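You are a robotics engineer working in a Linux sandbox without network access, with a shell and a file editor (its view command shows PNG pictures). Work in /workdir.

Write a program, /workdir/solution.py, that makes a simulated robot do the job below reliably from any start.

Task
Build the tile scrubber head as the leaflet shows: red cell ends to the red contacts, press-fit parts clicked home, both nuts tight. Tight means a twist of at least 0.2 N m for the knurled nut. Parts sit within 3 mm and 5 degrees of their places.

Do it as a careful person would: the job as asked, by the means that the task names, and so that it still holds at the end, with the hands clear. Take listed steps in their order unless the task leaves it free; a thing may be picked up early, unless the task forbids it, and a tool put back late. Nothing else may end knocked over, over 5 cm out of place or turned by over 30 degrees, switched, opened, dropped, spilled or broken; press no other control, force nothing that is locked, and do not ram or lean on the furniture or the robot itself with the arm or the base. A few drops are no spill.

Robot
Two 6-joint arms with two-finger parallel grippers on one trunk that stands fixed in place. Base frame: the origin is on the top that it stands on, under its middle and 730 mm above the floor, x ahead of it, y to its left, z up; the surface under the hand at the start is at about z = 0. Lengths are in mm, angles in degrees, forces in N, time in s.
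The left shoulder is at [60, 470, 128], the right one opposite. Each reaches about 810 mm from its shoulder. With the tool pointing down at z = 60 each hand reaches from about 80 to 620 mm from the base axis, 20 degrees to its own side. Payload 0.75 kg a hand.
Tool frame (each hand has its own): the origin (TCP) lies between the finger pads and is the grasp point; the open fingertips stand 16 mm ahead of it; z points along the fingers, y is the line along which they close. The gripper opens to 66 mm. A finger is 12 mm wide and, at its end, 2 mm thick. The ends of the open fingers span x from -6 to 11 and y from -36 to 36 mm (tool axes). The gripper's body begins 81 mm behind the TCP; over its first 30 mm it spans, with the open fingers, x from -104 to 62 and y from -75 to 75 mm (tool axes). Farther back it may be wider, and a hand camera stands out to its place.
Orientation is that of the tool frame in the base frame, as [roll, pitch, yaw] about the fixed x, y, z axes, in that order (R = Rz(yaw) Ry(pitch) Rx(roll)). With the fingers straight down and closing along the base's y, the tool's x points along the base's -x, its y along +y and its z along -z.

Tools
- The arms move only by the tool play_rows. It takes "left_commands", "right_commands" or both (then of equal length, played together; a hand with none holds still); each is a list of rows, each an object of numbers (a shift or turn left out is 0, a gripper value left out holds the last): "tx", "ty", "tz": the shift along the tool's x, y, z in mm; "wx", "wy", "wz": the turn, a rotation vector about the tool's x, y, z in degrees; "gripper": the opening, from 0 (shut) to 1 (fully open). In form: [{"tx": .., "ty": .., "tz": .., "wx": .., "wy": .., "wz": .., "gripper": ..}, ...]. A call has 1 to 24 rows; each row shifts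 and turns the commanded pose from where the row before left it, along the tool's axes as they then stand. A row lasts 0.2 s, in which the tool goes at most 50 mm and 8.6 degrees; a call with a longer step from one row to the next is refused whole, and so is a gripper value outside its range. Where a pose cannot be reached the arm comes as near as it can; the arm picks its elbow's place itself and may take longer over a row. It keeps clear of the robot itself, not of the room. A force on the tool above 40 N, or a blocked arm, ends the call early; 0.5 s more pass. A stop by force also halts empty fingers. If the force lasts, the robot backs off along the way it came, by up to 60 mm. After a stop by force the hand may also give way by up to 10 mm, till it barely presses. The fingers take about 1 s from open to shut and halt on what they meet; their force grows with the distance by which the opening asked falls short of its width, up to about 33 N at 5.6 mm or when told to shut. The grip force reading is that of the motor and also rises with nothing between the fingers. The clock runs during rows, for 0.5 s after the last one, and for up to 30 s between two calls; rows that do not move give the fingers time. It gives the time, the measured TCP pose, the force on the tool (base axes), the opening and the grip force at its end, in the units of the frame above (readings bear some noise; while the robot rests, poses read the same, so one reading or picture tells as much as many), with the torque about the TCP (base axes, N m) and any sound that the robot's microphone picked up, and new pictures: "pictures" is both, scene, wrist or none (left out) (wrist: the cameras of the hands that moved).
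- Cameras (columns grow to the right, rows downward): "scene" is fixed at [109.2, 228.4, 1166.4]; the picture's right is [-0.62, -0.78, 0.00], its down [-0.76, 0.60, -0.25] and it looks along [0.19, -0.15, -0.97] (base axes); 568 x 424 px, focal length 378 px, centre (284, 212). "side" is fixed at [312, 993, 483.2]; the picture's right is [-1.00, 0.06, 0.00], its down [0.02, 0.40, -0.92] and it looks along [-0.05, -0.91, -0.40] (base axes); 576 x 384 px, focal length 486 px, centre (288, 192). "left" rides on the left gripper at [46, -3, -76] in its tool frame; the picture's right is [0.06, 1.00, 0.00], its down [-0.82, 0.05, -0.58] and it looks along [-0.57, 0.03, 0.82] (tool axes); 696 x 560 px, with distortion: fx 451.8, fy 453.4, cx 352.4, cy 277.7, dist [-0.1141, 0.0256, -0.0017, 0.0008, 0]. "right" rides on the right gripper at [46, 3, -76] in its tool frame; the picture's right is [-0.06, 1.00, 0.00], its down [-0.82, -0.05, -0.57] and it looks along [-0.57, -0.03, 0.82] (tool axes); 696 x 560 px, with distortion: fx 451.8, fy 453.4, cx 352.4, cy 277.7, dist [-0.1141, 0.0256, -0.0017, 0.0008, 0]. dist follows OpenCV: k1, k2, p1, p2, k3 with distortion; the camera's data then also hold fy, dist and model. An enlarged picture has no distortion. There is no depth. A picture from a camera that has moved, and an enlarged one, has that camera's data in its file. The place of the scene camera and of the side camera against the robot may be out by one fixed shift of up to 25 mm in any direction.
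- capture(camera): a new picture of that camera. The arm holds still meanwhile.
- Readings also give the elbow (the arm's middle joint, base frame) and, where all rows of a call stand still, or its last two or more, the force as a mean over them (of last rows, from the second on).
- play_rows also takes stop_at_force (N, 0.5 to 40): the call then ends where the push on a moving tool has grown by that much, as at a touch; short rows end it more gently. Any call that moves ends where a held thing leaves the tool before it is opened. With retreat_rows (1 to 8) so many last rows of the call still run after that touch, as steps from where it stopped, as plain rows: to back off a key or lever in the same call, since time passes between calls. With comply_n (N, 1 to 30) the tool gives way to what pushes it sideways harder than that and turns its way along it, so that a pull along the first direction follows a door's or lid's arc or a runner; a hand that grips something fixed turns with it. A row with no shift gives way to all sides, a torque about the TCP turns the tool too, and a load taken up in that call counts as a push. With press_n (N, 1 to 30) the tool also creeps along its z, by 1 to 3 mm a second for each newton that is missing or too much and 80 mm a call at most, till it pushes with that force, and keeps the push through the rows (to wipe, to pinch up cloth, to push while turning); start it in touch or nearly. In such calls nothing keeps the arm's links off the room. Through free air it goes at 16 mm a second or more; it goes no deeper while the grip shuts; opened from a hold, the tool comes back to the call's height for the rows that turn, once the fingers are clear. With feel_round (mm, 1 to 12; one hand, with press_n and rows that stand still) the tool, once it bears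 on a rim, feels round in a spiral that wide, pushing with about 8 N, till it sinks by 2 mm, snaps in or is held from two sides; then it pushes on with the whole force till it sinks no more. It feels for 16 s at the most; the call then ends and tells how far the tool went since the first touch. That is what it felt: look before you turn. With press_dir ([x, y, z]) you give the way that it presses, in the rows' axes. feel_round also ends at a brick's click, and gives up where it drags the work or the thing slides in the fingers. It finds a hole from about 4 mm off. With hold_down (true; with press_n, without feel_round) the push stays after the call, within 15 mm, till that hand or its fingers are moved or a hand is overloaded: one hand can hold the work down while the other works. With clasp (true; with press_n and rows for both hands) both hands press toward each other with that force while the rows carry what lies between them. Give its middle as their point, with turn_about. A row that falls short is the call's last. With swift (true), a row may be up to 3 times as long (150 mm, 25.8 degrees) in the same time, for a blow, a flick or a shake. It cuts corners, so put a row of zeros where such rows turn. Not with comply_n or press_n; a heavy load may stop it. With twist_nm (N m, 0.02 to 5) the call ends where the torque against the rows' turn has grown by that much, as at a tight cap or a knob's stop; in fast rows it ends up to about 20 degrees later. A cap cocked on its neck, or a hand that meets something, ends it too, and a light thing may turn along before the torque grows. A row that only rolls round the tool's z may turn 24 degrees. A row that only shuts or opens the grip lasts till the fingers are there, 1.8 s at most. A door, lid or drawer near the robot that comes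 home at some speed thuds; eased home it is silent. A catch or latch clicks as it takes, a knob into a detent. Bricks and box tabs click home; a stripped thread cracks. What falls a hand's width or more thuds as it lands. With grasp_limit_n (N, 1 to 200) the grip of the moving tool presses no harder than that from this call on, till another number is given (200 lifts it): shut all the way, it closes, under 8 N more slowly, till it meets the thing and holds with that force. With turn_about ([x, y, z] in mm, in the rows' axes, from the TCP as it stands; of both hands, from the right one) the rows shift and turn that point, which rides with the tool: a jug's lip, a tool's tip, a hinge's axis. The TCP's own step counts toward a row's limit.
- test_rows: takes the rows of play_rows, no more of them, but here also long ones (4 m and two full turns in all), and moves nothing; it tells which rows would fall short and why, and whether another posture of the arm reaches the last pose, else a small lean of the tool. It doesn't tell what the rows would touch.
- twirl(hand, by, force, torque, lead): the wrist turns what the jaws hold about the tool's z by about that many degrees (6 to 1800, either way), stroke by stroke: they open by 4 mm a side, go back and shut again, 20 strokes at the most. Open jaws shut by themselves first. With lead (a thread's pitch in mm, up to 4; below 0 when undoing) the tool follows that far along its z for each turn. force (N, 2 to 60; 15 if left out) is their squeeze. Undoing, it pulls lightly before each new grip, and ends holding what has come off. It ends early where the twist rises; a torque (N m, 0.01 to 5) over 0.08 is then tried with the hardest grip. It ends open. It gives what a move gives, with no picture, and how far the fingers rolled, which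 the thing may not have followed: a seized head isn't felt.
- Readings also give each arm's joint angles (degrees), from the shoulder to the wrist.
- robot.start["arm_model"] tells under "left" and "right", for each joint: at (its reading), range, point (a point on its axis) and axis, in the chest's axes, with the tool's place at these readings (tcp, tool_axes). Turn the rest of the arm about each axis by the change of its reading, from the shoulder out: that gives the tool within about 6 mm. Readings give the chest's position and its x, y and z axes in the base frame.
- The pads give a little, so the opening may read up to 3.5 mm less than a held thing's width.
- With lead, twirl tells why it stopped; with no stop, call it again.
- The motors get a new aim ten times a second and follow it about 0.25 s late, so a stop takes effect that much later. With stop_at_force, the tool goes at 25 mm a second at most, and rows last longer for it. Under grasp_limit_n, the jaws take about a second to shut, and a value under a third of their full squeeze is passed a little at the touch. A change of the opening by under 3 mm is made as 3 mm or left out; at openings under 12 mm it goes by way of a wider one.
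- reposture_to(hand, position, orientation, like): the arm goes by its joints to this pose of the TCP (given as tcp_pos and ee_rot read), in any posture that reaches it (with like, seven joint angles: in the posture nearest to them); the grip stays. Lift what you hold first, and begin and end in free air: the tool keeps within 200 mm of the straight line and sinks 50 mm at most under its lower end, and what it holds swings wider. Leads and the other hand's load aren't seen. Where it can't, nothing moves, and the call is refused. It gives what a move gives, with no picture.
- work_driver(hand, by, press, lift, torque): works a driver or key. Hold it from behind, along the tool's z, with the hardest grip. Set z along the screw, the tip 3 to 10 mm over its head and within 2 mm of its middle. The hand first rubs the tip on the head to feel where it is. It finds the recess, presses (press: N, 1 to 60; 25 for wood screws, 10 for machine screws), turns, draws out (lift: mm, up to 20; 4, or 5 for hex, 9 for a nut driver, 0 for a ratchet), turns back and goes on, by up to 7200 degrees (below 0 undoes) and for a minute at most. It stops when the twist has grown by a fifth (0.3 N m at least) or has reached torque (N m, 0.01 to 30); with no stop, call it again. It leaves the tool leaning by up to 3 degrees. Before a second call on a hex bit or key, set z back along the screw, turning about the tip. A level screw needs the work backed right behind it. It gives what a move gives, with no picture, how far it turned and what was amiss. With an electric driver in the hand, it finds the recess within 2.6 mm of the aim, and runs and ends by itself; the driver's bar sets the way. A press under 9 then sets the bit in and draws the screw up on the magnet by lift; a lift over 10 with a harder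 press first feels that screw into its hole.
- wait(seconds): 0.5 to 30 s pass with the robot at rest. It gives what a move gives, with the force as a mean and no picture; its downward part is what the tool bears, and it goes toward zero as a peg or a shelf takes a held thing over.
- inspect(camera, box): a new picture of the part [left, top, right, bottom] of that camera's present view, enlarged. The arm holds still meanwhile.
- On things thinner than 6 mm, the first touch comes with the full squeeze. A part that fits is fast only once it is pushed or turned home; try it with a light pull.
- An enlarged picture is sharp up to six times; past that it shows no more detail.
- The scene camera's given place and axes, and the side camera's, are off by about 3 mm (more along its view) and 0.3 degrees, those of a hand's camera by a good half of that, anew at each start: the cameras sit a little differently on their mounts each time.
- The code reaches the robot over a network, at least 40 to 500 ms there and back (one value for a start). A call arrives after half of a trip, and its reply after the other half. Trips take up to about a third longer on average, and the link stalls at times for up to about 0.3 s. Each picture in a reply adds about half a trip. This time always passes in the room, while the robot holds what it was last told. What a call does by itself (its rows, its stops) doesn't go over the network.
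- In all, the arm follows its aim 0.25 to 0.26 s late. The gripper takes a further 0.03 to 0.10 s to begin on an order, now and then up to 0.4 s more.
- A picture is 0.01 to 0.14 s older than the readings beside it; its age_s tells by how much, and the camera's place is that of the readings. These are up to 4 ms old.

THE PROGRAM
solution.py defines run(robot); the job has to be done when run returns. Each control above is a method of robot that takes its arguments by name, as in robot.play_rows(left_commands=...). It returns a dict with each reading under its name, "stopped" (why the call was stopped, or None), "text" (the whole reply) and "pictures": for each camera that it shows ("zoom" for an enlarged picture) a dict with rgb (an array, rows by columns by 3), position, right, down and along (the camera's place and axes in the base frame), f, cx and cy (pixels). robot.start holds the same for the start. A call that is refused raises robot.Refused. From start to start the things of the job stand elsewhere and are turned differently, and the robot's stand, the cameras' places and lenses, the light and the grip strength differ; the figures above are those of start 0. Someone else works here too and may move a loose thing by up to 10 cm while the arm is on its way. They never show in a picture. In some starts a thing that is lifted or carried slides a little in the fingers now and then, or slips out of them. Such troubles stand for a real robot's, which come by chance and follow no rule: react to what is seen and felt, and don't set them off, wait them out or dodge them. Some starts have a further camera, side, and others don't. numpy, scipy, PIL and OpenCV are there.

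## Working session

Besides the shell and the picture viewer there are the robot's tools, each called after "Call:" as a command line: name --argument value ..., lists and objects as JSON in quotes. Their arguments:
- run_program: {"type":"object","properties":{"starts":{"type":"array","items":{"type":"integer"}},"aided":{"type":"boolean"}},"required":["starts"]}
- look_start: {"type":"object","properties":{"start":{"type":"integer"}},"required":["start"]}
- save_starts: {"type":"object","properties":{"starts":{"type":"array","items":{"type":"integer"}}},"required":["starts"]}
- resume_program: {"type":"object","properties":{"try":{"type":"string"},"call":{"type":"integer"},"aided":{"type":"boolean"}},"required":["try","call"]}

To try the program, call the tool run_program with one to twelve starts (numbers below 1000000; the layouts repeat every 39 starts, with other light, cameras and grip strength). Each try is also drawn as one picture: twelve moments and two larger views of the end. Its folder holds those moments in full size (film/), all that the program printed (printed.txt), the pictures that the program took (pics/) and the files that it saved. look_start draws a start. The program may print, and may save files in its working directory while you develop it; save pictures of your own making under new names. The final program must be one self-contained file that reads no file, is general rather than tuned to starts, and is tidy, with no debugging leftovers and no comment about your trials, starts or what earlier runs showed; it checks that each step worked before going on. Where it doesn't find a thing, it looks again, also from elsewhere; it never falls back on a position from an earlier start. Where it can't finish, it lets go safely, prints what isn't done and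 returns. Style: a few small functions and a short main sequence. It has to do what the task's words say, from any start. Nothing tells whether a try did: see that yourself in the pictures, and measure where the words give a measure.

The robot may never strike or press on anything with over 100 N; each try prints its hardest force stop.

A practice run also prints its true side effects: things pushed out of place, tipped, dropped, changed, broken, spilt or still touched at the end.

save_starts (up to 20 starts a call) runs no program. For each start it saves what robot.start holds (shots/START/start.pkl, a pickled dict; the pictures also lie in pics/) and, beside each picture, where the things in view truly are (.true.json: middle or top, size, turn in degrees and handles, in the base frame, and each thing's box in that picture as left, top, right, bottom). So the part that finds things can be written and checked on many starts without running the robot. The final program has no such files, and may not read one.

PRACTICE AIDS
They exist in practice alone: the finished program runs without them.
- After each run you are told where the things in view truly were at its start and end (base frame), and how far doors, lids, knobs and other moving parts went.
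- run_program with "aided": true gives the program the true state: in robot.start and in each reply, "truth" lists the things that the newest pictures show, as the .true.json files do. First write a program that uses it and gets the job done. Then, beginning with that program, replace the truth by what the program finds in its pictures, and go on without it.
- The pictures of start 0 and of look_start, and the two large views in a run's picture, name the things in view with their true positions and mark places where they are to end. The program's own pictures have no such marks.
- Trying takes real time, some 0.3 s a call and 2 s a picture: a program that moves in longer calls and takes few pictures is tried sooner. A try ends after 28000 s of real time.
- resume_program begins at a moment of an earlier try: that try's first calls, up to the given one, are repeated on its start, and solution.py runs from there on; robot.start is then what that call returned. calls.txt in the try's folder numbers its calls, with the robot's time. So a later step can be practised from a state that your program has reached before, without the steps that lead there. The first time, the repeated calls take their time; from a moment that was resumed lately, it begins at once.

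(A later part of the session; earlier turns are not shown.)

```bash
cd /workdir && cat src/a_geom.py src/b_shape.py src/c_view.py
```

```text
"""Builds the tile scrubber head with two soft arms, guided by model fits in the camera pictures."""
import collections
import functools
import itertools
import math

import cv2
import numpy as np
from scipy.optimize import linear_sum_assignment
from scipy.spatial import ConvexHull, cKDTree
from scipy.spatial.transform import Rotation

# ---------------------------------------------------------------- poses and arm kinematics

UP = np.array([0.0, 0.0, 1.0])
SIDE = {"left": -1, "right": 1}
UPPER_ARM, ELBOW_OFFSET, FOREARM, WRIST_TO_TCP = 300.0, 60.0, 300.0, 200.0


def turn(vector):
    """Rotation matrix of a rotation vector in degrees."""
    return cv2.Rodrigues(np.radians(np.asarray(vector, float)))[0]


def turn_of(rotation):
    """Rotation vector, in degrees, of a rotation matrix."""
    return Rotation.from_matrix(rotation[:3, :3]).as_rotvec(degrees=True)


def rx(angle):
    return turn([angle, 0, 0])


def ry(angle):
    return turn([0, angle, 0])


def rz(angle):
    return turn([0, 0, angle])


def frame(position=(0, 0, 0), rotation=np.eye(3)):
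    pose = np.eye(4)
    pose[:3, :3], pose[:3, 3] = rotation, position
    return pose


def inv(pose):
    return frame(-pose[:3, :3].T @ pose[:3, 3], pose[:3, :3].T)


def apply(pose, points):
    return np.asarray(points, float) @ pose[:3, :3].T + pose[:3, 3]


def shifted(pose, shift):
    return frame(pose[:3, 3] + shift, pose[:3, :3])


def nudged(pose, step):
    """The pose after a shift and a turn about its own origin, both along the outer axes."""
    return frame(pose[:3, 3] + step[:3], turn(step[3:]) @ pose[:3, :3])


def gap(pose, goal):
    """The step that `nudged` needs to bring pose to goal."""
    return np.r_[goal[:3, 3] - pose[:3, 3], turn_of(goal[:3, :3] @ pose[:3, :3].T)]


def norm(vector):
    return np.linalg.norm(vector, axis=-1)


def unit(vector):
    return vector / np.maximum(norm(vector), 1e-9)[..., None]


def tilt_of(pose):
    return math.degrees(math.acos(np.clip(pose[2, 2], -1, 1)))


def shoulder(hand):
    return np.array([60.0, -470.0 * SIDE[hand], 128.0])


def forward(hand, joints):
    """Tool pose, and a point and the direction of each joint's axis."""
    side, rotation, point = SIDE[hand], np.eye(3), shoulder(hand)
    spin, bend = np.array([0.0, 0.0, side]), np.array([0.0, 1.0, 0.0])
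    links = [(spin, (0, 0, 0)), (bend, (ELBOW_OFFSET, 0, UPPER_ARM)), (bend, (0, 0, FOREARM)),
             (spin, (0, 0, 0)), (bend, (0, 0, 0)), (spin, (0, 0, WRIST_TO_TCP))]
    points, axes = [], []
    for angle, (axis, link) in zip(joints, links):
        points.append(point)
        axes.append(rotation @ axis)
        rotation = rotation @ turn(axis * angle)
        point = point + rotation @ link
    return frame(point, rotation), np.array(points), np.array(axes)


def jacobian(hand, joints, point):
    """Shift (mm) and turn (degrees) of a point that rides with the tool, for one degree of each joint."""
    _, points, axes = forward(hand, joints)
    return np.vstack([np.radians(np.cross(axes, point - points)).T, axes.T])


def inverse(hand, poses):
    """Joint angles for tool poses, with the elbow up and the wrist bent down; out of reach, the arm is nearly stretched."""
    side = SIDE[hand]
    x, y, z = np.moveaxis(poses[..., :3, 3] - WRIST_TO_TCP * poses[..., :3, 2] - shoulder(hand), -1, 0)
    upper, crank = math.hypot(UPPER_ARM, ELBOW_OFFSET), math.atan2(ELBOW_OFFSET, UPPER_ARM)
    cosine = (x * x + y * y + z * z - upper ** 2 - FOREARM ** 2) / (2 * upper * FOREARM)
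    bend, heading = np.arccos(np.clip(cosine, -0.99, 0.99)), np.arctan2(y, x)
    lean = np.arctan2(np.hypot(x, y), z) - np.arctan2(FOREARM * np.sin(bend), upper + FOREARM * np.cos(bend)) - crank
    pitch = lean + bend + crank
    across = np.stack([-np.sin(heading), np.cos(heading), 0 * heading], -1)
    along = np.stack([np.cos(heading) * np.sin(pitch), np.sin(heading) * np.sin(pitch), np.cos(pitch)], -1)
    wrist = np.stack([np.cross(across, along), across, along], -2) @ poses[..., :3, :3]
    return np.degrees(np.stack([
        side * heading, lean, bend + crank, side * np.arctan2(wrist[..., 1, 2], wrist[..., 0, 2]),
        np.arccos(np.clip(wrist[..., 2, 2], -1, 1)), side * np.arctan2(wrist[..., 2, 1], -wrist[..., 2, 0])], -1))
# ---------------------------------------------------------------- shapes

class Shape:
    """Edges to look for in pictures, and the convex solids that hide them."""

    def __init__(self, spacing=1.5):
        self.spacing = spacing
        self.edges = np.zeros((0, 13))  # point, tangent, two face normals, weight
        self.cones, self.solids = [], []

    def line(self, start, end, normals=(0,) * 6, weight=1.0):
        start, end = np.asarray(start, float), np.asarray(end, float)
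        count = max(1, round(norm(end - start) / self.spacing))
        points = start + (np.arange(count)[:, None] + 0.5) / count * (end - start)
        rest = np.tile(np.r_[unit(end - start), normals, weight], (count, 1))
        self.edges = np.vstack([self.edges, np.c_[points, rest]])
        return self

    def outline(self, corners, z, weight=1.0):
        for start, end in zip(corners, np.roll(corners, -1, axis=0)):
            self.line([*start, z], [*end, z], weight=weight)
        return self

    def ring(self, radius, z, at=(0, 0), weight=1.0):
        count = max(12, round(2 * math.pi * radius / self.spacing))
        points, tangents = circle(radius, z, at, count), np.cross(UP, circle(1, 0, (0, 0), count))
        self.edges = np.vstack([self.edges, np.c_[points, tangents, np.zeros((count, 6)), np.full(count, weight)]])
        return self

    def solid(self, corners):
        self.solids.append(np.asarray(corners, float))
        return self

    def turned(self, profile, at=(0, 0)):
        """A round body; profile lists (radius, z, weight of the ring there) from the bottom up."""
        for radius, z, weight in profile:
            if weight:
                self.ring(radius, z, at, weight)
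        for (r0, z0, _), (r1, z1, _) in zip(profile, profile[1:]):
            if z1 > z0:
                self.solid(np.vstack([circle(r0, z0, at, 16), circle(r1, z1, at, 16)]))
            if z1 > z0 + 1.8:
                self.cones.append((*at, r0, z0, r1, z1))
        return self

    def block(self, size, z0, z1, at=(0, 0), foot=1.0):
        corners = rectangle(size, at)
        self.outline(corners, z1)
        if foot:
            self.outline(corners, z0, foot)
        for corner in corners:
            self.line([*corner, z0], [*corner, z1])
        return self.solid([[*corner, z] for corner in corners for z in (z0, z1)])

    def hoop(self, inner, outer, z0, z1):
        """The solids of a round wall."""
        for angle in range(0, 360, 30):
            self.solid([rz(angle + more) @ [r, 0, z] for more in (0, 30) for r in (inner * 1.035, outer) for z in (z0, z1)])
        return self

    def gear(self, teeth, root, tip, z0, z1, land=0.14, base=0.32):
        """A toothed disc; land and base are a tooth's half widths at tip and root, in pitches."""
        angles = (np.arange(teeth)[:, None] + [-base, -land, land, base]).ravel() * 2 * math.pi / teeth
        corners = np.c_[np.cos(angles), np.sin(angles)] * np.tile([root, tip, tip, root], teeth)[:, None]
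        for start, end in zip(corners, np.roll(corners, -1, axis=0)):
            outward = unit(np.cross([*(end - start), 0], UP))
            for z, cap in ((z0, -UP), (z1, UP)):
                self.line([*start, z], [*end, z], np.r_[outward, cap], 0.5)
        for corner in corners[1::4] + corners[2::4]:
            self.line([*corner / 2, z0 + 1], [*corner / 2, z1 - 1], np.r_[unit(corner), 0, unit(corner), 0], 0.1)
        middle = 0.7 * root + 0.3 * tip
        return self.solid(np.vstack([circle(middle, z0, (0, 0), 16), circle(middle, z1, (0, 0), 16)]))

    def planes(self):
        """The faces of all solids, and the index at which each solid's faces start."""
        faces = [np.unique(ConvexHull(solid).equations.round(4), axis=0) for solid in self.solids]
        return np.vstack(faces).astype(np.float32), np.cumsum([0] + [len(f) for f in faces[:-1]])

    def depth_of(self, points):
        """How deep each point lies in the solids; negative outside."""
        planes, starts = self.planes
        return -np.maximum.reduceat(points @ planes[:, :3].T + planes[:, 3], starts, axis=-1).min(axis=-1)

    def hides(self, eye, points, margin=-0.3):
        """Which points lie behind the solids, grown by margin, as seen from eye."""
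        planes, starts = self.planes
        at_eye = planes[:, :3] @ eye.astype(np.float32) + planes[:, 3] - margin
        slope = (points - eye).astype(np.float32) @ planes[:, :3].T
        slope[slope == 0] = 1e-6
        crossing = -at_eye / slope
        enter = np.maximum.reduceat(np.where(slope < 0, crossing, 0), starts, axis=1)
        leave = np.minimum.reduceat(np.where(slope > 0, crossing, 1), starts, axis=1)
        return (enter < np.minimum(leave, 1)).any(axis=1)

    def candidates(self, eye):
        """Points, tangents and weights of all edges and of the round bodies' outlines from eye."""
        found = [self.edges[:, [0, 1, 2, 3, 4, 5, 12]]]
        for x, y, r0, z0, r1, z1 in self.cones:
            off = eye[:2] - (x, y)
            radius_at_eye = r0 + (r1 - r0) * (eye[2] - z0) / (z1 - z0)
            spread = math.acos(np.clip(radius_at_eye / max(norm(off), 1e-6), -1, 1))
            count = max(1, round((z1 - z0) / self.spacing))
            for angle in math.atan2(off[1], off[0]) + np.array([spread, -spread]):
                start, end = (np.array([x + r * math.cos(angle), y + r * math.sin(angle), z]) for r, z in ((r0, z0), (r1, z1)))
                points = start + (np.arange(count)[:, None] + 0.5) / count * (end - start)
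                found.append(np.c_[points, np.tile(np.r_[unit(end - start), 0.3 < spread < 2.8], (count, 1))])
        found = np.vstack(found)
        sight = eye - self.edges[:, :3]
        facing = np.maximum((sight * self.edges[:, 6:9]).sum(1), (sight * self.edges[:, 9:12]).sum(1))
        found[:len(facing), 6] *= facing >= 0
        return found


class Group:
    """Several placed shapes that are fitted as one."""

    def __init__(self, pieces):
        self.pieces, self.spacing = pieces, 2.5
        self.solids = [apply(pose, solid) for shape, pose in pieces for solid in shape.solids]

    def hides(self, eye, points, margin=-0.3):
        hidden = np.zeros(len(points), bool)
        for shape, pose in self.pieces:
            back = inv(pose)
            hidden[~hidden] = shape.hides(apply(back, eye), apply(back, points[~hidden]), margin)
        return hidden

    def candidates(self, eye):
        found = [(shape.candidates(apply(inv(pose), eye)), pose) for shape, pose in self.pieces]
        return np.vstack([np.c_[apply(pose, e[:, :3]), e[:, 3:6] @ pose[:3, :3].T, e[:, 6]] for e, pose in found])


def circle(radius, z, at, count):
    angles = np.arange(count) * 2 * math.pi / count
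    return np.c_[at[0] + radius * np.cos(angles), at[1] + radius * np.sin(angles), np.full(count, float(z))]


def rectangle(size, at=(0, 0)):
    return np.array([[-1, -1], [1, -1], [1, 1], [-1, 1]]) * np.asarray(size) / 2 + at
# ---------------------------------------------------------------- pictures and model fits

TONES = np.array([[0.33, 0.33, 0.33], [1.3, -1.3, 0.0], [0.55, 0.55, -1.1]], np.float32)
PALETTE = {  # lightness, redness and yellowness, against the board's
    "board": [(0, 0, 0), (-0.6, 0.02, 0.05), (-0.3, 0.2, 0.05)],
    "table": [(0.1, -0.1, -0.21), (-0.25, -0.09, -0.18), (-0.7, -0.07, -0.14)],
    "grey": [(0.1, -0.24, -0.42), (-0.1, -0.24, -0.42)],
    "dark": [(-0.35, -0.22, -0.39), (-0.7, -0.22, -0.39), (-1.2, -0.17, -0.3)],
    "white": [(0.15, -0.18, -0.3), (0.45, -0.19, -0.31), (0.5, -0.23, -0.4)],
    "yellow": [(0, 0.05, 0.55), (-0.1, 0.03, 1.0), (-0.7, 0.08, 0.55), (0.4, -0.05, 0.45)],
    "orange": [(-0.2, 0.54, 0.74), (-0.5, 0.62, 1.1), (0.1, 0.38, 0.4)],
    "red": [(-0.42, 1.09, 0.24), (0, 0.6, -0.05)],
    "green": [(-0.45, -1.1, -0.24), (-0.1, -0.8, -0.25)],
    "blue": [(-0.1, -0.65, -1.05), (0.3, -0.4, -0.75)],
    "teal": [(-0.2, -1.03, -0.76), (-0.8, -0.85, -0.6)],
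}
TONE_STEP, TONE_CELLS = np.array([0.08, 0.025, 0.025], np.float32), np.array([41, 121, 121])


@functools.cache
def colour_table():
    """The index of the nearest palette colour for each cell of tones."""
    names = np.array([index for index, tones in enumerate(PALETTE.values()) for _ in tones], np.uint8)
    cells = (np.moveaxis(np.indices(TONE_CELLS), 0, -1) - TONE_CELLS // 2) * TONE_STEP
    weights = [0.3, 1, 1]
    return names[cKDTree(np.vstack(list(PALETTE.values())) * weights).query(cells * weights)[1]]


class View:
    """One picture with its camera's pose, the board's tone in that camera, and what stands in the way."""

    def __init__(self, picture, pose=None, screens=(), board=None):
        self.rgb, self.screens, self.board = picture["rgb"], list(screens), board
        self.pose = camera_pose(picture) if pose is None else pose
        self.focal = np.array([picture["f"], picture.get("fy", picture["f"])])
        self.centre = np.array([picture["cx"], picture["cy"]]) - 0.5
        self.distortion = np.array(picture.get("dist", np.zeros(5)), float)
        self.size = np.array(self.rgb.shape[1::-1])
        self.tones = np.log(cv2.GaussianBlur(self.rgb.astype(np.float32), (0, 0), 0.9) + 14) @ TONES.T
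        self.slopes = [cv2.Sobel(self.tones, cv2.CV_32F, x, 1 - x, scale=1 / 8) for x in (1, 0)]
        self.grain = float(np.median(norm(self.slopes[0][::4, ::4])))
        self._blurred = {}

    def move(self, correction):
        """Moves the camera, and the screens that ride with it."""
        self.pose = correction @ self.pose
        self.screens = [(shape, correction @ pose, margin) for shape, pose, margin in self.screens]

    def blurred(self, stride):
        """The slopes, spread so far that a search with this stride misses no edge."""
        if stride not in self._blurred:
            sigma = 0.5 * stride
            self._blurred[stride] = [cv2.GaussianBlur(s, (0, 0), sigma) * math.sqrt(1 + sigma) for s in self.slopes]
        return self._blurred[stride]

    def tone_at(self, points):
        """The commonest warm tone at these points."""
        x, y = self.pixels(points[self.shows(points)]).astype(int).T
        tones = self.tones[y, x]
        kin = (norm((tones[:, None] - tones)[..., 1:]) < 0.05) & (tones[:, 2] > 0.15)
        return np.median(tones[kin[kin.sum(axis=1).argmax()]], axis=0)

    def colours(self):
        """Each pixel's index in the palette."""
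        cells = np.clip((self.tones - self.board) / TONE_STEP + TONE_CELLS / 2, 0, TONE_CELLS - 1).astype(np.int16)
        return colour_table()[cells[..., 0], cells[..., 1], cells[..., 2]]

    def sharp(self):
        """Which pixels lie on a clear edge."""
        return np.hypot(*(norm(slope) for slope in self.slopes)) > 0.02 + 3 * self.grain

    def likeness(self, colours):
        """1 where the picture has one of these colours, -1 where not, 0 where the view is blocked or a shiny part may mirror."""
        like = np.array([1 if name in colours else 0 if name == "table" and "shiny" in colours else -1 for name in PALETTE], np.int8)
        like = like[self.colours]
        for shape, pose, _ in self.screens:
            self.paint(like, shape, pose, 0)
        return like

    def paint(self, canvas, shape, pose, value):
        for solid in shape.solids:
            fill(canvas, self.pixels(apply(pose, solid)), value)

    def pixels(self, points):
        local = apply(inv(self.pose), points)
        flat = local[..., :2] / np.maximum(local[..., 2:], 5.0)
        x, y = flat[..., 0], flat[..., 1]
        k1, k2, p1, p2, _ = self.distortion
        square = np.minimum(x * x + y * y, 2.0)
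        skew = np.stack([2 * p1 * x * y + p2 * (square + 2 * x * x), p1 * (square + 2 * y * y) + 2 * p2 * x * y], -1)
        return (flat * (1 + k1 * square + k2 * square ** 2)[..., None] + skew) * self.focal + self.centre

    def on_plane(self, pixels, z):
        """Where the rays through these pixels meet the level plane at height z."""
        flat = cv2.undistortPoints(((np.reshape(pixels, (-1, 1, 2)) - self.centre) / self.focal), np.eye(3), self.distortion)
        rays = np.c_[flat[:, 0], np.ones(len(flat))] @ self.pose[:3, :3].T
        return self.pose[:3, 3] + rays * ((z - self.pose[2, 3]) / np.minimum(rays[:, 2], -0.05))[:, None]

    def scale_at(self, point):
        """Pixels for one millimetre at this point."""
        return self.focal[0] / max((point - self.pose[:3, 3]) @ self.pose[:3, 2], 20.0)

    def shows(self, points, border=4):
        pixels = self.pixels(points)
        inside = ((pixels > border) & (pixels < self.size - 1 - border)).all(axis=1)
        for shape, pose, margin in self.screens:
            back = inv(pose)
            inside[inside] = ~shape.hides(apply(back, self.pose[:3, 3]), apply(back, points[inside]), margin)
        return inside

    def visible_edges(self, shape, pose):
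        """Indices, and point, tangent and weight, of the shape's edge samples that the camera sees."""
        eye = apply(inv(pose), self.pose[:3, 3])
        edges = shape.candidates(eye)
        endwise = np.abs((unit(eye - edges[:, :3]) * edges[:, 3:6]).sum(1)) > 0.94
        index = np.flatnonzero((edges[:, 6] > 0) & ~endwise)
        index = index[self.shows(apply(pose, edges[index, :3]))]
        index = index[~shape.hides(eye, edges[index, :3])]
        return index, edges[index]

    def trace(self, edges, pose):
        """World points, pixels and picture normals of edge samples."""
        points = apply(pose, edges[:, :3])
        pixels = self.pixels(points)
        along = unit(self.pixels(points + 0.2 * edges[:, 3:6] @ pose[:3, :3].T) - pixels)
        return points, pixels, along[:, ::-1] * [1, -1]

    def strength(self, pixels, normals, slopes=None):
        """From 0 to 1, how clear an edge with these normals lies at these pixels (samples x offsets)."""
        grid = pixels.astype(np.float32)
        gx, gy = (cv2.remap(s, grid, None, cv2.INTER_LINEAR) for s in slopes or self.slopes)
        nx, ny = normals[:, 0, None, None].astype(np.float32), normals[:, 1, None, None].astype(np.float32)
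        across, along = norm(gx * nx + gy * ny), norm(gx * ny - gy * nx)
        clear = np.maximum(across - 0.9 * along - 0.5 * self.grain, 0)
        return clear / (clear + 0.02 + self.grain)

    def match(self, pixels, normals, reach):
        """Offset along each normal to the best edge within reach, and that edge's strength."""
        offsets = np.arange(-math.ceil(reach) - 1, math.ceil(reach) + 1.1, 0.5 if reach < 6 else 1.0)
        profile = self.strength(pixels[:, None] + offsets[:, None] * normals[:, None], normals)
        before, middle, after = profile[:, :-2], profile[:, 1:-1], profile[:, 2:]
        peaks = middle * ((middle >= before) & (middle > after))
        best = np.argmax(peaks * np.exp(-0.5 * (offsets[1:-1] / (0.6 * reach)) ** 2), axis=1)
        before, middle, after, peak = (a[np.arange(len(best)), best] for a in (before, middle, after, peaks))
        vertex = np.clip(0.5 * (before - after) / np.minimum(before - 2 * middle + after, -1e-6), -0.5, 0.5)
        return offsets[1:-1][best] + vertex * (offsets[1] - offsets[0]), peak

    def pull(self, points, normals, pivot):
        """How far each edge sample moves along its normal for each unit of a `nudged` step about pivot."""
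        pixels = self.pixels(points)
        shift = np.stack([((self.pixels(points + 0.1 * axis) - pixels) * normals).sum(1) * 10 for axis in np.eye(3)], 1)
        return np.c_[shift, np.radians(np.cross(points - pivot, shift))]


def fill(canvas, pixels, value):
    cv2.fillConvexPoly(canvas, cv2.convexHull((pixels * 8).astype(np.int32)), value, shift=3)


def camera_pose(picture):
    axes = np.column_stack([picture["right"], picture["down"], picture["along"]])
    return frame(picture["position"], Rotation.from_matrix(axes).as_matrix())


class Fit:
    """A shape's pose in a picture, the share and the length (mm) of its edges that agree, and their information matrix."""

    def __init__(self, pose, score=0.0, evidence=-1e3, information=np.zeros((6, 6))):
        self.pose, self.score, self.evidence, self.information = pose, score, evidence, information


def refine(view, shape, pose, prior, stiffness, reaches=(8, 5, 3, 2, 2)):
    """Pulls a pose onto the picture's edges; stiffness is the information matrix of the prior pose."""
    for reach in reaches:
        _, edges = view.visible_edges(shape, pose)
        if len(edges) < 12:
            return Fit(pose)
        points, pixels, normals = view.trace(edges, pose)
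        offsets, strength = view.match(pixels, normals, reach)
        pull, step, off = view.pull(points, normals, pose[:3, 3]), np.zeros(6), gap(prior, pose)
        for width in (0.6 * reach, 0.4 * reach, 0.3 * reach):
            weight = edges[:, 6] * strength / (1 + ((offsets - pull @ step) / width) ** 2) ** 2
            information = (pull.T * weight) @ pull / max(1.0, 0.15 * reach ** 2)
            drive = (pull.T * weight) @ offsets / max(1.0, 0.15 * reach ** 2)
            step = np.linalg.solve(information + stiffness, drive - stiffness @ off)
        pose = nudged(pose, step)
    agreement = strength * np.exp(-0.5 * ((offsets - pull @ step) / 1.2) ** 2)
    cell = max(2.0, shape.spacing * view.scale_at(pose[:3, 3]))
    _, index, crowd = np.unique((pixels // cell) @ [1, 4096], return_inverse=True, return_counts=True)
    evidence = ((agreement - 0.25) / crowd[index]).sum() * cell / view.scale_at(pose[:3, 3])
    return Fit(pose, float(np.average(agreement, weights=edges[:, 6])), evidence, information)


def firmness(shift, angle):
    """Information matrix for these standard deviations, in mm and degrees."""
    return np.diag(1 / np.r_[np.broadcast_to(shift, 3), np.broadcast_to(angle, 3)].astype(float) ** 2)


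def best_shifts(view, shape, pose, reach, stride, count=1):
    """Scores and pixel shifts of the best places for the shape's edges within reach pixels."""
    _, edges = view.visible_edges(shape, pose)
    if len(edges) < 12:
        return []
    edges = edges[::max(1, len(edges) // 150)]
    _, pixels, normals = view.trace(edges, pose)
    steps = np.arange(-(reach // stride), reach // stride + 1) * stride
    shifts = np.stack(np.meshgrid(steps, steps), -1).reshape(-1, 2)
    scores = edges[:, 6] @ view.strength(pixels[:, None] + shifts, normals, view.blurred(stride)) / edges[:, 6].sum()
    table = scores.reshape(len(steps), -1).astype(np.float32)
    peaks = np.flatnonzero(table == cv2.dilate(table, np.ones((3, 3))))
    return [(scores[i], shifts[i]) for i in peaks[np.argsort(-scores[peaks])][:count]]
```

```bash
cd /workdir && cat src/d_parts.py src/e_find.py
```

```text
# ---------------------------------------------------------------- the parts, in the housing's frame
# The world's origin is the middle of the housing's underside, on the board's top.

TABLE, DECK = -17.0, 27.5
RIM, BOSS = DECK + 31.45, DECK + 15.1
IDLER_PINS, DRIVE_PINS, STUDS = [(0, 18), (0, -18)], [(0, 60), (0, -60)], [(-56, 0), (56, 0)]
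CRADLES, WELL, FUSE_SOCKET, MODULE_SOCKET = [(-43, 55), (-43, -55)], (26.75, 18), (44, 78.05), (44, -55)


def box(*spans):
    return list(itertools.product(*spans))


def housing_shape():
    shape, inside = Shape(2.5), rectangle((137.8, 231.9))
    shape.outline(inside, RIM).outline(inside, DECK).ring(14.1, DECK, WELL)
    shape.solid(box((-69, 69), (-116, 116), (0, DECK))).solid(box((73, 105), (-13, 13), (14, 44)))
    for k in (-1, 1):
        shape.line([k * 72.8, -110, RIM], [k * 72.8, 110, RIM]).line([-64, k * 119.8, RIM], [64, k * 119.8, RIM])
        shape.solid(box((k * 68.9, k * 72.8), (-119.8, 119.8), (0, RIM)))
        shape.solid(box((-72.8, 72.8), (k * 115.95, k * 119.8), (0, RIM)))
    for at in IDLER_PINS + DRIVE_PINS:
        shape.turned([(6.26, DECK, 1), (6.26, BOSS, 1), (2.88, BOSS, 1), (2.88, BOSS + 11.8, 0), (1.84, BOSS + 13, 1)], at)
    for at in STUDS:
        shape.turned([(6.95, DECK, 1), (6.95, RIM + 0.4, 1), (3.1, RIM + 0.4, 1), (3.1, RIM + 16.1, 0), (2, RIM + 17.3, 1)], at)
    for x, y in CRADLES:
        shape.block((10.55, 50.9), DECK, DECK + 2.4, (x, y), foot=0)
        for k in (-1, 1):
            shape.block((15.6, 3.75), DECK, DECK + 16.6, (x, y + k * 35.2))
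            for across in (-10.9, 10.9):
                shape.block((2.7, 5.5), DECK, DECK + 12.95, (x + across, y + k * 24))
    for at, outer, inner in ((FUSE_SOCKET, (17.75, 23.7), (10.4, 16.75)), (MODULE_SOCKET, (25.7, 37.7), (18.45, 30.8))):
        shape.block(outer, DECK, DECK + 9.25, at).outline(rectangle(inner, at), DECK + 9.25)
    return shape


def plug_shape(body, foot):
    sole = rectangle(np.subtract(foot, 3.6))
    shape = Shape(1.0).block(body, 10, 26).block(foot, 1.8, 9.99).outline(sole, 0, 0.5)
    return shape.solid(np.vstack([np.c_[sole, np.zeros(4)], np.c_[rectangle(foot), np.full(4, 1.8)]]))


def gear_shapes(teeth, root, tip, z0, z1, hub, bore=0.0, mouth=0.0):
    """The shape with its teeth, and a rough one without them."""
    middle = (root + tip) / 2
    shapes = Shape(1.0).gear(teeth, root, tip, z0, z1), Shape(1.5).turned([(middle, z0, 1), (middle, z1, 1)])
    for shape in shapes:
        shape.turned(hub)
        if bore:
            shape.ring(bore, max(z1, hub[-1][1]) + 0.01).ring(mouth, -0.01)
    return shapes


def ring_shape():
    shape = Shape(2.5).ring(54.4, 0).ring(54.4, 8.5, weight=0.5).ring(20.55, 8.51).ring(20.55, 0)
    shape.ring(31.9, 29, weight=0.4).ring(53.9, 29, weight=0.4)
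    return shape.hoop(20.55, 54.4, 0, 8.5).hoop(32.2, 53.6, 8.5, 28.8)


def plate_shape():
    shape = Shape(2.5).block((146, 240), 0, 3, foot=0.3).block((26, 6), 3, 23, foot=0.7)
    for at in DRIVE_PINS:
        shape.turned([(11.9, 3, 0.5), (11.9, 5, 1)], at).ring(6.86, 5.01, at)
    for at in STUDS:
        shape.ring(4.1, 3.01, at)
    return shape


def attitudes(most_tilt, step, spins):
    """Rotations that cover all directions of an axis up to a tilt, with these spins about the axis."""
    found = []
    for tilt in np.arange(0, most_tilt + 1, step):
        count = max(1, round(360 / step * math.sin(math.radians(tilt))))
        found += [rz(360 * k / count) @ ry(tilt) @ rz(spin) for k in range(count) for spin in spins]
    return np.array(found)


Handle = collections.namedtuple("Handle", "width low high yaw offset", defaults=(0, 0))


class Kind:
    """A sort of part. Its rests are the (tilt, spin) in which it can lie on a flat top, the likeliest first."""

    def __init__(self, name, shapes, colours, handles, rests, teeth=0, boxy=False):
        self.name, self.colours, self.handles, self.teeth, self.boxy = name, colours, handles, teeth, boxy
        self.shape, self.rough = shapes if teeth else (shapes, shapes)
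        points = np.vstack([self.shape.edges[:, :3], *self.shape.solids])
        self.corners = points[ConvexHull(points, qhull_options="C-0.05").vertices]
        self.middle = np.array([0, 0, points[:, 2].max() / 2])
        self.radius = norm(points - self.middle).max()
        self.skin = np.vstack([self.corners, self.rough.edges[::2, :3]])
        self.spins = np.array([frame(rotation=rz(spin)) for spin in range(0, 360, 180 if boxy else 15)])
        self.rests = [ry(tilt) @ rz(spin) for tilt, spin in rests]
        self.attitudes = attitudes(135 if rests[0] == LIES else 180 if len(rests) > 1 else 45, 22.5 if boxy else 15, np.arange(8) * 22.5 if boxy else [0])

    def headings(self, rest, step):
        """All the ways, step degrees apart, in which the part can point while it lies in this rest."""
        span = 360 if abs(rest[2, 2]) < 0.99 else 180 if self.boxy else 1
        return np.array([rz(yaw) @ rest for yaw in np.arange(0, span, step)])


STANDS, LIES, HEADS = (0, 0), (90, 0), (180, 0)
HOUSING = housing_shape()
FUSE = Kind("fuse", plug_shape((20, 14), (15.9, 9.6)), ["yellow"], [Handle(14, 10, 26), Handle(20, 10, 26, 90)],
            [STANDS, (90, 90), LIES, HEADS], boxy=True)
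MODULE = Kind("control module", plug_shape((34, 22), (29.8, 17.7)), ["green"], [Handle(22, 10, 26), Handle(34, 10, 26, 90)],
              [STANDS, (90, 90), LIES, HEADS], boxy=True)
MOTOR = Kind("motor", Shape(1.0).turned([(11.9, 0, 0.5), (14, 2, 0.5), (14, 31.1, 1), (13.7, 31.1, 0), (13.7, 32.9, 0.5),
                                         (13.4, 33.9, 0.5), (2, 33.9, 0.5), (2, 45, 1)]),
             ["dark", "grey", "white", "shiny"], [Handle(28, 2, 32)], [STANDS, LIES])
CELL = Kind("cell", Shape(1.0).turned([(8, 0, 0.5), (8.9, 1, 0.5), (8.9, 52.7, 1), (8.9, 64, 0.5), (8, 65, 0.5)]),
            ["blue", "red"], [Handle(17.8, 26, 39)], [LIES])
IDLER = Kind("idler gear", gear_shapes(24, 15.5, 17.5, 0, 7.4, [(7.2, 7.4, 0.5), (7.2, 15, 1)], 3.08, 4.15), ["white"],
             [Handle(14.4, 7.4, 15), Handle(34.6, 0, 7.4)], [STANDS, LIES, HEADS], teeth=24)
PINION = Kind("pinion", gear_shapes(12, 6.55, 8.5, 0, 8, [(5.3, 8, 0.5), (5.3, 16, 1)], 2.2, 3), ["yellow"],
              [Handle(10.6, 8, 16), Handle(16.6, 0, 8)], [STANDS, LIES, HEADS], teeth=12)
DRIVE = Kind("drive gear", gear_shapes(31, 21.45, 23.5, 0, 7, [(5.35, 7, 0.5), (5.35, 47.7, 0.7), (3.65, 50, 0.7)]), ["orange"],
             [Handle(10.7, 7, 47.7)], [STANDS, (114, 0)], teeth=31)
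PLATE = Kind("sole plate", plate_shape(), ["grey"], [Handle(6, 3, 23)], [STANDS], boxy=True)
BUSHES = Shape().turned([(14, 0, 0), (14, 6, 0)], DRIVE_PINS[0]).turned([(14, 0, 0), (14, 6, 0)], DRIVE_PINS[1])
BUSHES.solid(box((-15, 15), (-5, 5), (0, 24)))
NUT = Kind("knurled nut", gear_shapes(20, 12.24, 13, 4.4, 14, [(7.4, 0, 1), (7.4, 4.4, 0.5)], 3.28, 4.13), ["yellow"],
           [Handle(25.8, 4.4, 14)], [STANDS, LIES, HEADS], teeth=20)
DISC = Kind("driving disc", Shape(2.5).turned([(54.3, 0, 0.5), (54.3, 3, 1), (19.4, 3, 0.7), (19.4, 16, 1)]).ring(6.66, 16.01),
            ["dark"], [Handle(38.8, 3, 16)], [STANDS])
RING = Kind("brush ring", ring_shape(), ["white", "yellow", "grey"], [Handle(22, 8.5, 29, 0, 42.9)], [STANDS])
LOCK = Kind("brush lock", Shape(1.5).turned([(26, 0, 1), (26, 1.8, 1), (10.5, 1.8, 0.5), (10.5, 14.2, 0.5), (9.25, 16, 0.5)]),
            ["red"], [Handle(21, 1.8, 14.2)], [STANDS, HEADS])

# A seat: the part's pose there, how far it slides in, the push (N) that it takes, and the opening and height of fingertips on it.
Seat = collections.namedtuple("Seat", "kind pose depth push thumb")


def seats_of(kind, places, z, entry, push=0.0, thumb=None, rotation=np.eye(3)):
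    return [Seat(kind, frame((*place, z), rotation), entry - z, push, thumb) for place in places]


def leaflet_steps(red_ends):
    """All seats in the leaflet's order; red_ends tells for each cell holder on which side (y) its red contact is."""
    cells = [Seat(CELL, frame((x, y - 32.5 * end, DECK + 11.3), rx(-90 * end)), 14.2, 26, (0, 8.9)) for (x, y), end in zip(CRADLES, red_ends)]
    return [*seats_of(FUSE, [FUSE_SOCKET], DECK, DECK + 9.25, 26, (0, 26), rz(90)),
            *seats_of(MODULE, [MODULE_SOCKET], DECK, DECK + 9.25, 26, (0, 26), rz(90)),
            *seats_of(MOTOR, [WELL], DECK - 20, DECK, 26, (14, 33.9)),
            *cells,
            *seats_of(IDLER, IDLER_PINS, BOSS, BOSS + 13),
            *seats_of(PINION, [WELL], BOSS, DECK + 25, 26, (0, 16)),
            *seats_of(DRIVE, DRIVE_PINS, BOSS, BOSS + 13),
            *seats_of(PLATE, [(0, 0)], RIM + 0.4, BOSS + 50),
            *seats_of(NUT, STUDS, RIM + 3.4, RIM + 17.3),
            *seats_of(DISC, DRIVE_PINS, RIM + 5.4, BOSS + 50, 26, (24, 16)),
            *seats_of(RING, DRIVE_PINS, RIM + 8.4, RIM + 21.4, 26, (52, 8.5)),
            *seats_of(LOCK, DRIVE_PINS, RIM + 21.4, BOSS + 50, 26, (0, 16))]
# ---------------------------------------------------------------- heights, and finding parts

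class Terrain:
    """The height of everything over the table, on a grid of millimetres."""
    CORNER, CELLS = np.array([-520, -700]), np.array([880, 1400])

    def __init__(self, pieces, under=None):
        self.heights = np.full(self.CELLS, TABLE, np.float32) if under is None else under.heights.copy()
        for shape, pose in pieces:
            planes, starts = shape.planes
            for solid, faces in zip(shape.solids, np.split(planes, starts[1:])):
                normals = faces[:, :3] @ pose[:3, :3].T
                self.raise_to(apply(pose, solid), normals, faces[:, 3] - normals @ pose[:3, 3])

    def raise_to(self, corners, normals, offsets):
        low, high = self.cells(corners.min(axis=0)), self.cells(corners.max(axis=0)) + 1
        x, y = np.ogrid[low[0]:high[0], low[1]:high[1]]
        top, bottom = np.full(high - low, np.inf), np.full(high - low, -np.inf)
        for (a, b, c), offset in zip(normals, offsets):
            z = -(a * (x + self.CORNER[0]) + b * (y + self.CORNER[1]) + offset) / (c if abs(c) > 1e-4 else 1e-4)
            top, bottom = (np.minimum(top, z), bottom) if c > -1e-4 else (top, np.maximum(bottom, z))
        patch = self.heights[low[0]:high[0], low[1]:high[1]]
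        np.maximum(patch, top, out=patch, where=top >= bottom, casting="unsafe")

    def cells(self, points):
        return np.clip(points[..., :2] - self.CORNER + 0.5, 0, self.CELLS - 1).astype(np.int32)

    def grown(self, margin):
        wider = Terrain([], self)
        wider.heights = cv2.dilate(self.heights, cv2.getStructuringElement(cv2.MORPH_ELLIPSE, (2 * margin + 1,) * 2))
        return wider

    def clearance(self, points):
        """The least height over the terrain in each set of points."""
        cells = self.cells(points)
        return (points[..., 2] - self.heights[cells[..., 0], cells[..., 1]]).min(axis=-1)

    def levels(self, point, radius):
        """The heights that are common round a point, the commonest first."""
        cells = self.cells(point + np.vstack([circle(radius * share, 0, (0, 0), 12) for share in (0.3, 0.7, 1.0)]))
        return [level for level, count in collections.Counter(self.heights[tuple(cells.T)].round()).most_common(3) if count > 1]


def grounded(view, kind, poses, terrain=None, level=0.0):
    """The poses, slid along the line of sight till the part touches the terrain, or else the level."""
    poses = poses.copy()
    corners = kind.corners @ poses[:, :3, :3].swapaxes(1, 2)
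    sight = poses[:, :3, 3] + poses[:, :3, :3] @ kind.middle - view.pose[:3, 3]
    for _ in range(2):
        points = corners + poses[:, None, :3, 3]
        height = np.clip(terrain.clearance(points) if terrain else points[..., 2].min(axis=1) - level, -40, 40)
        poses[:, :3, 3] -= sight * (height / np.minimum(sight[:, 2], -0.3 * norm(sight)))[:, None]
    return poses


def support(kind, pose, terrain):
    """The height of the terrain under a part's core."""
    middle = apply(pose, kind.middle)
    return -float(terrain.clearance((middle + 0.7 * (apply(pose, kind.skin) - middle)) * (1, 1, 0)))


def posed(kind, middle, rotations):
    poses = np.tile(np.eye(4), (len(rotations), 1, 1))
    poses[:, :3, :3], poses[:, :3, 3] = rotations, middle - rotations @ kind.middle
    return poses


def cover(view, kind, like, poses, reach):
    """Shifts each pose by up to reach (mm) to where its outline best covers the part's colours; gives covers and poses."""
    middle = apply(poses[0], kind.middle)
    scale, inner = view.scale_at(middle), 24
    outer = inner + math.ceil(16 * reach / kind.radius)
    half = round(outer / 16 * kind.radius * scale)
    zoom, centre = outer / half, view.pixels(middle).round()
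    crop = cv2.warpAffine(like.view(np.uint8), np.c_[np.eye(2), half - centre], (2 * half, 2 * half), flags=cv2.INTER_NEAREST)
    patch = cv2.resize(crop.view(np.int8).astype(np.float32), (2 * outer, 2 * outer), interpolation=cv2.INTER_AREA)
    outlines = [(view.pixels(solid @ poses[:, :3, :3].swapaxes(1, 2) + poses[:, None, :3, 3]) - centre + 0.5) * zoom + inner - 0.5
                for solid in kind.rough.solids]
    covers, poses = np.zeros(len(poses)), poses.copy()
    for index, pose in enumerate(poses):
        template = np.zeros((2 * inner, 2 * inner), np.float32)
        for outline in outlines:
            fill(template, outline[index], 1)
        _, best, _, place = cv2.minMaxLoc(cv2.matchTemplate(patch, template, cv2.TM_CCORR))
        covers[index] = best / (math.pi * 16 ** 2)
        pose[:3, 3] += view.pose[:3, :2] @ (np.array(place) + inner - outer) / zoom / scale
    return covers, poses


def polish(view, kind, pose, stiffness):
    """The fit of a part's full shape, teeth and all, from a pose that is nearly right."""
    reaches = np.maximum(view.scale_at(pose[:3, 3]) * np.array([1.2, 0.8, 0.6, 0.5, 0.4]), 2)
    starts = [pose @ frame(rotation=rz(90 * k / kind.teeth)) for k in range(4)] if kind.teeth else [pose]
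    best = max((refine(view, kind.shape, start, start, stiffness, reaches[:2]) for start in starts), key=lambda fit: fit.evidence)
    return refine(view, kind.shape, best.pose, best.pose, stiffness, reaches[2:])


def search(view, kind, like, poses, reach, stiffness, tries=10):
    """The best fit of a part near one of these poses; its merit joins the edges' and the colours' evidence."""
    def rated(fits):
        covers, _ = cover(view, kind, like, np.array([fit.pose for fit in fits]), 1.0)
        for fit, share in zip(fits, covers):
            fit.merit = fit.evidence / (2 * math.pi * kind.radius) + share
        return sorted(fits, key=lambda fit: -fit.merit)

    covers, poses = cover(view, kind, like, poses, reach)
    size = min(kind.radius, 30) * view.scale_at(poses[0, :3, 3])
    reaches = np.maximum(size * np.array([0.16, 0.11, 0.08]), 2.5)
    rough = rated([refine(view, kind.rough, pose, pose, stiffness, reaches) for pose in poses[np.argsort(-covers)[:tries]]])
    unlike = [fit for fit in rough if fit.pose[:3, 2] @ rough[0].pose[:3, 2] < 0.8 or kind.boxy and fit is not rough[0]]
    return rated([polish(view, kind, fit.pose, stiffness) for fit in rough[:1] + unlike[:2]])[0]


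def seeds(view, kind, like, scale):
    """Pixels where the part's colours gather in a sharp spot of its size, the clearest first."""
    step = max(1, int(kind.radius * scale / 6))
    own, sharp = (cv2.resize(layer.view(np.uint8) * 255, None, fx=1 / step, fy=1 / step, interpolation=cv2.INTER_AREA) / np.float32(255)
                  for layer in (like > 0, view.sharp))
    sigma = 0.45 * kind.radius * scale / step
    spots = cv2.GaussianBlur(own, (0, 0), sigma) - cv2.GaussianBlur(own, (0, 0), 2.2 * sigma)
    y, x = np.nonzero((spots == cv2.dilate(spots, np.ones((5, 5)))) & (spots > 0.08))
    clearness = spots * np.minimum(cv2.GaussianBlur(sharp, (0, 0), 1.5 * sigma) * kind.radius * scale, 3)
    return (np.c_[x, y][np.argsort(-clearness[y, x])] + 0.5) * step - 0.5


def recognise(view, kind, like, point, terrain):
    """The best fit of a loose part at a point: in one of its rests, unless it clearly leans."""
    def fit_of(rotations, tilt, tries, handicap, **ground):
        poses = grounded(view, kind, posed(kind, point, rotations), **ground)
        fit = search(view, kind, like, poses, 0.5 * kind.radius, firmness((6, 6, 3), (tilt, tilt, 10)), tries)
        fit.merit -= handicap + 0.25 * ("level" in ground and abs(support(kind, fit.pose, terrain) - ground["level"]) > 2)
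        return fit

    levels = terrain.levels(point, kind.radius + 6)
    fits = [fit_of(kind.headings(rest, min(15, 600 / kind.radius)), 0.4, 3, 0.05 * (index > 0), level=level)
            for index, rest in enumerate(kind.rests) for level in levels]
    if kind.radius < 100:
        fits.append(fit_of(kind.attitudes, 10, 8, 0.08 if len(levels) > 1 else 0.25, terrain=terrain))
    return max(fits, key=lambda fit: fit.merit)


def locate(view, kind, terrain, wanted, around, known=(), most=3):
    """Fits of a loose part at those spots of its colours for which wanted(point) holds, the best first."""
    like, fits = view.likeness(kind.colours), []
    for shape, pose in known:
        view.paint(like, shape, pose, -1)
    spots = seeds(view, kind, like, view.scale_at(around))
    for point in filter(wanted, view.on_plane(spots, around[2]) if len(spots) else []):
        explained = any(fit.merit > 0.5 and norm(apply(fit.pose, kind.middle) - point) < 1.1 * kind.radius for fit in fits)
        if len(fits) < most and not explained:
            fits.append(recognise(view, kind, like, point, terrain))
    return sorted(fits, key=lambda fit: -fit.merit)


def resting(kind, pose, terrain):
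    """The pose as it is if the part lies flat in one of its rests, or None if it leans."""
    up, middle = pose[2, :3], apply(pose, kind.middle)
    for rest in kind.rests:
        across = rest[2, :2] * np.sign(rest[2, :2] @ up[:2]) if kind.boxy else unit(up[:2]) * norm(rest[2, :2])
        own = np.r_[across, rest[2, 2]]
        if own @ up > math.cos(math.radians(1.5 + 60 / kind.radius)):
            flat = posed(kind, middle, (turn(np.degrees(np.cross(pose[:3, :3] @ own, UP))) @ pose[:3, :3])[None])[0]
            drop = support(kind, flat, terrain) - apply(flat, kind.corners)[:, 2].min()
            return shifted(flat, drop * UP) if abs(drop) < 7 else None
```

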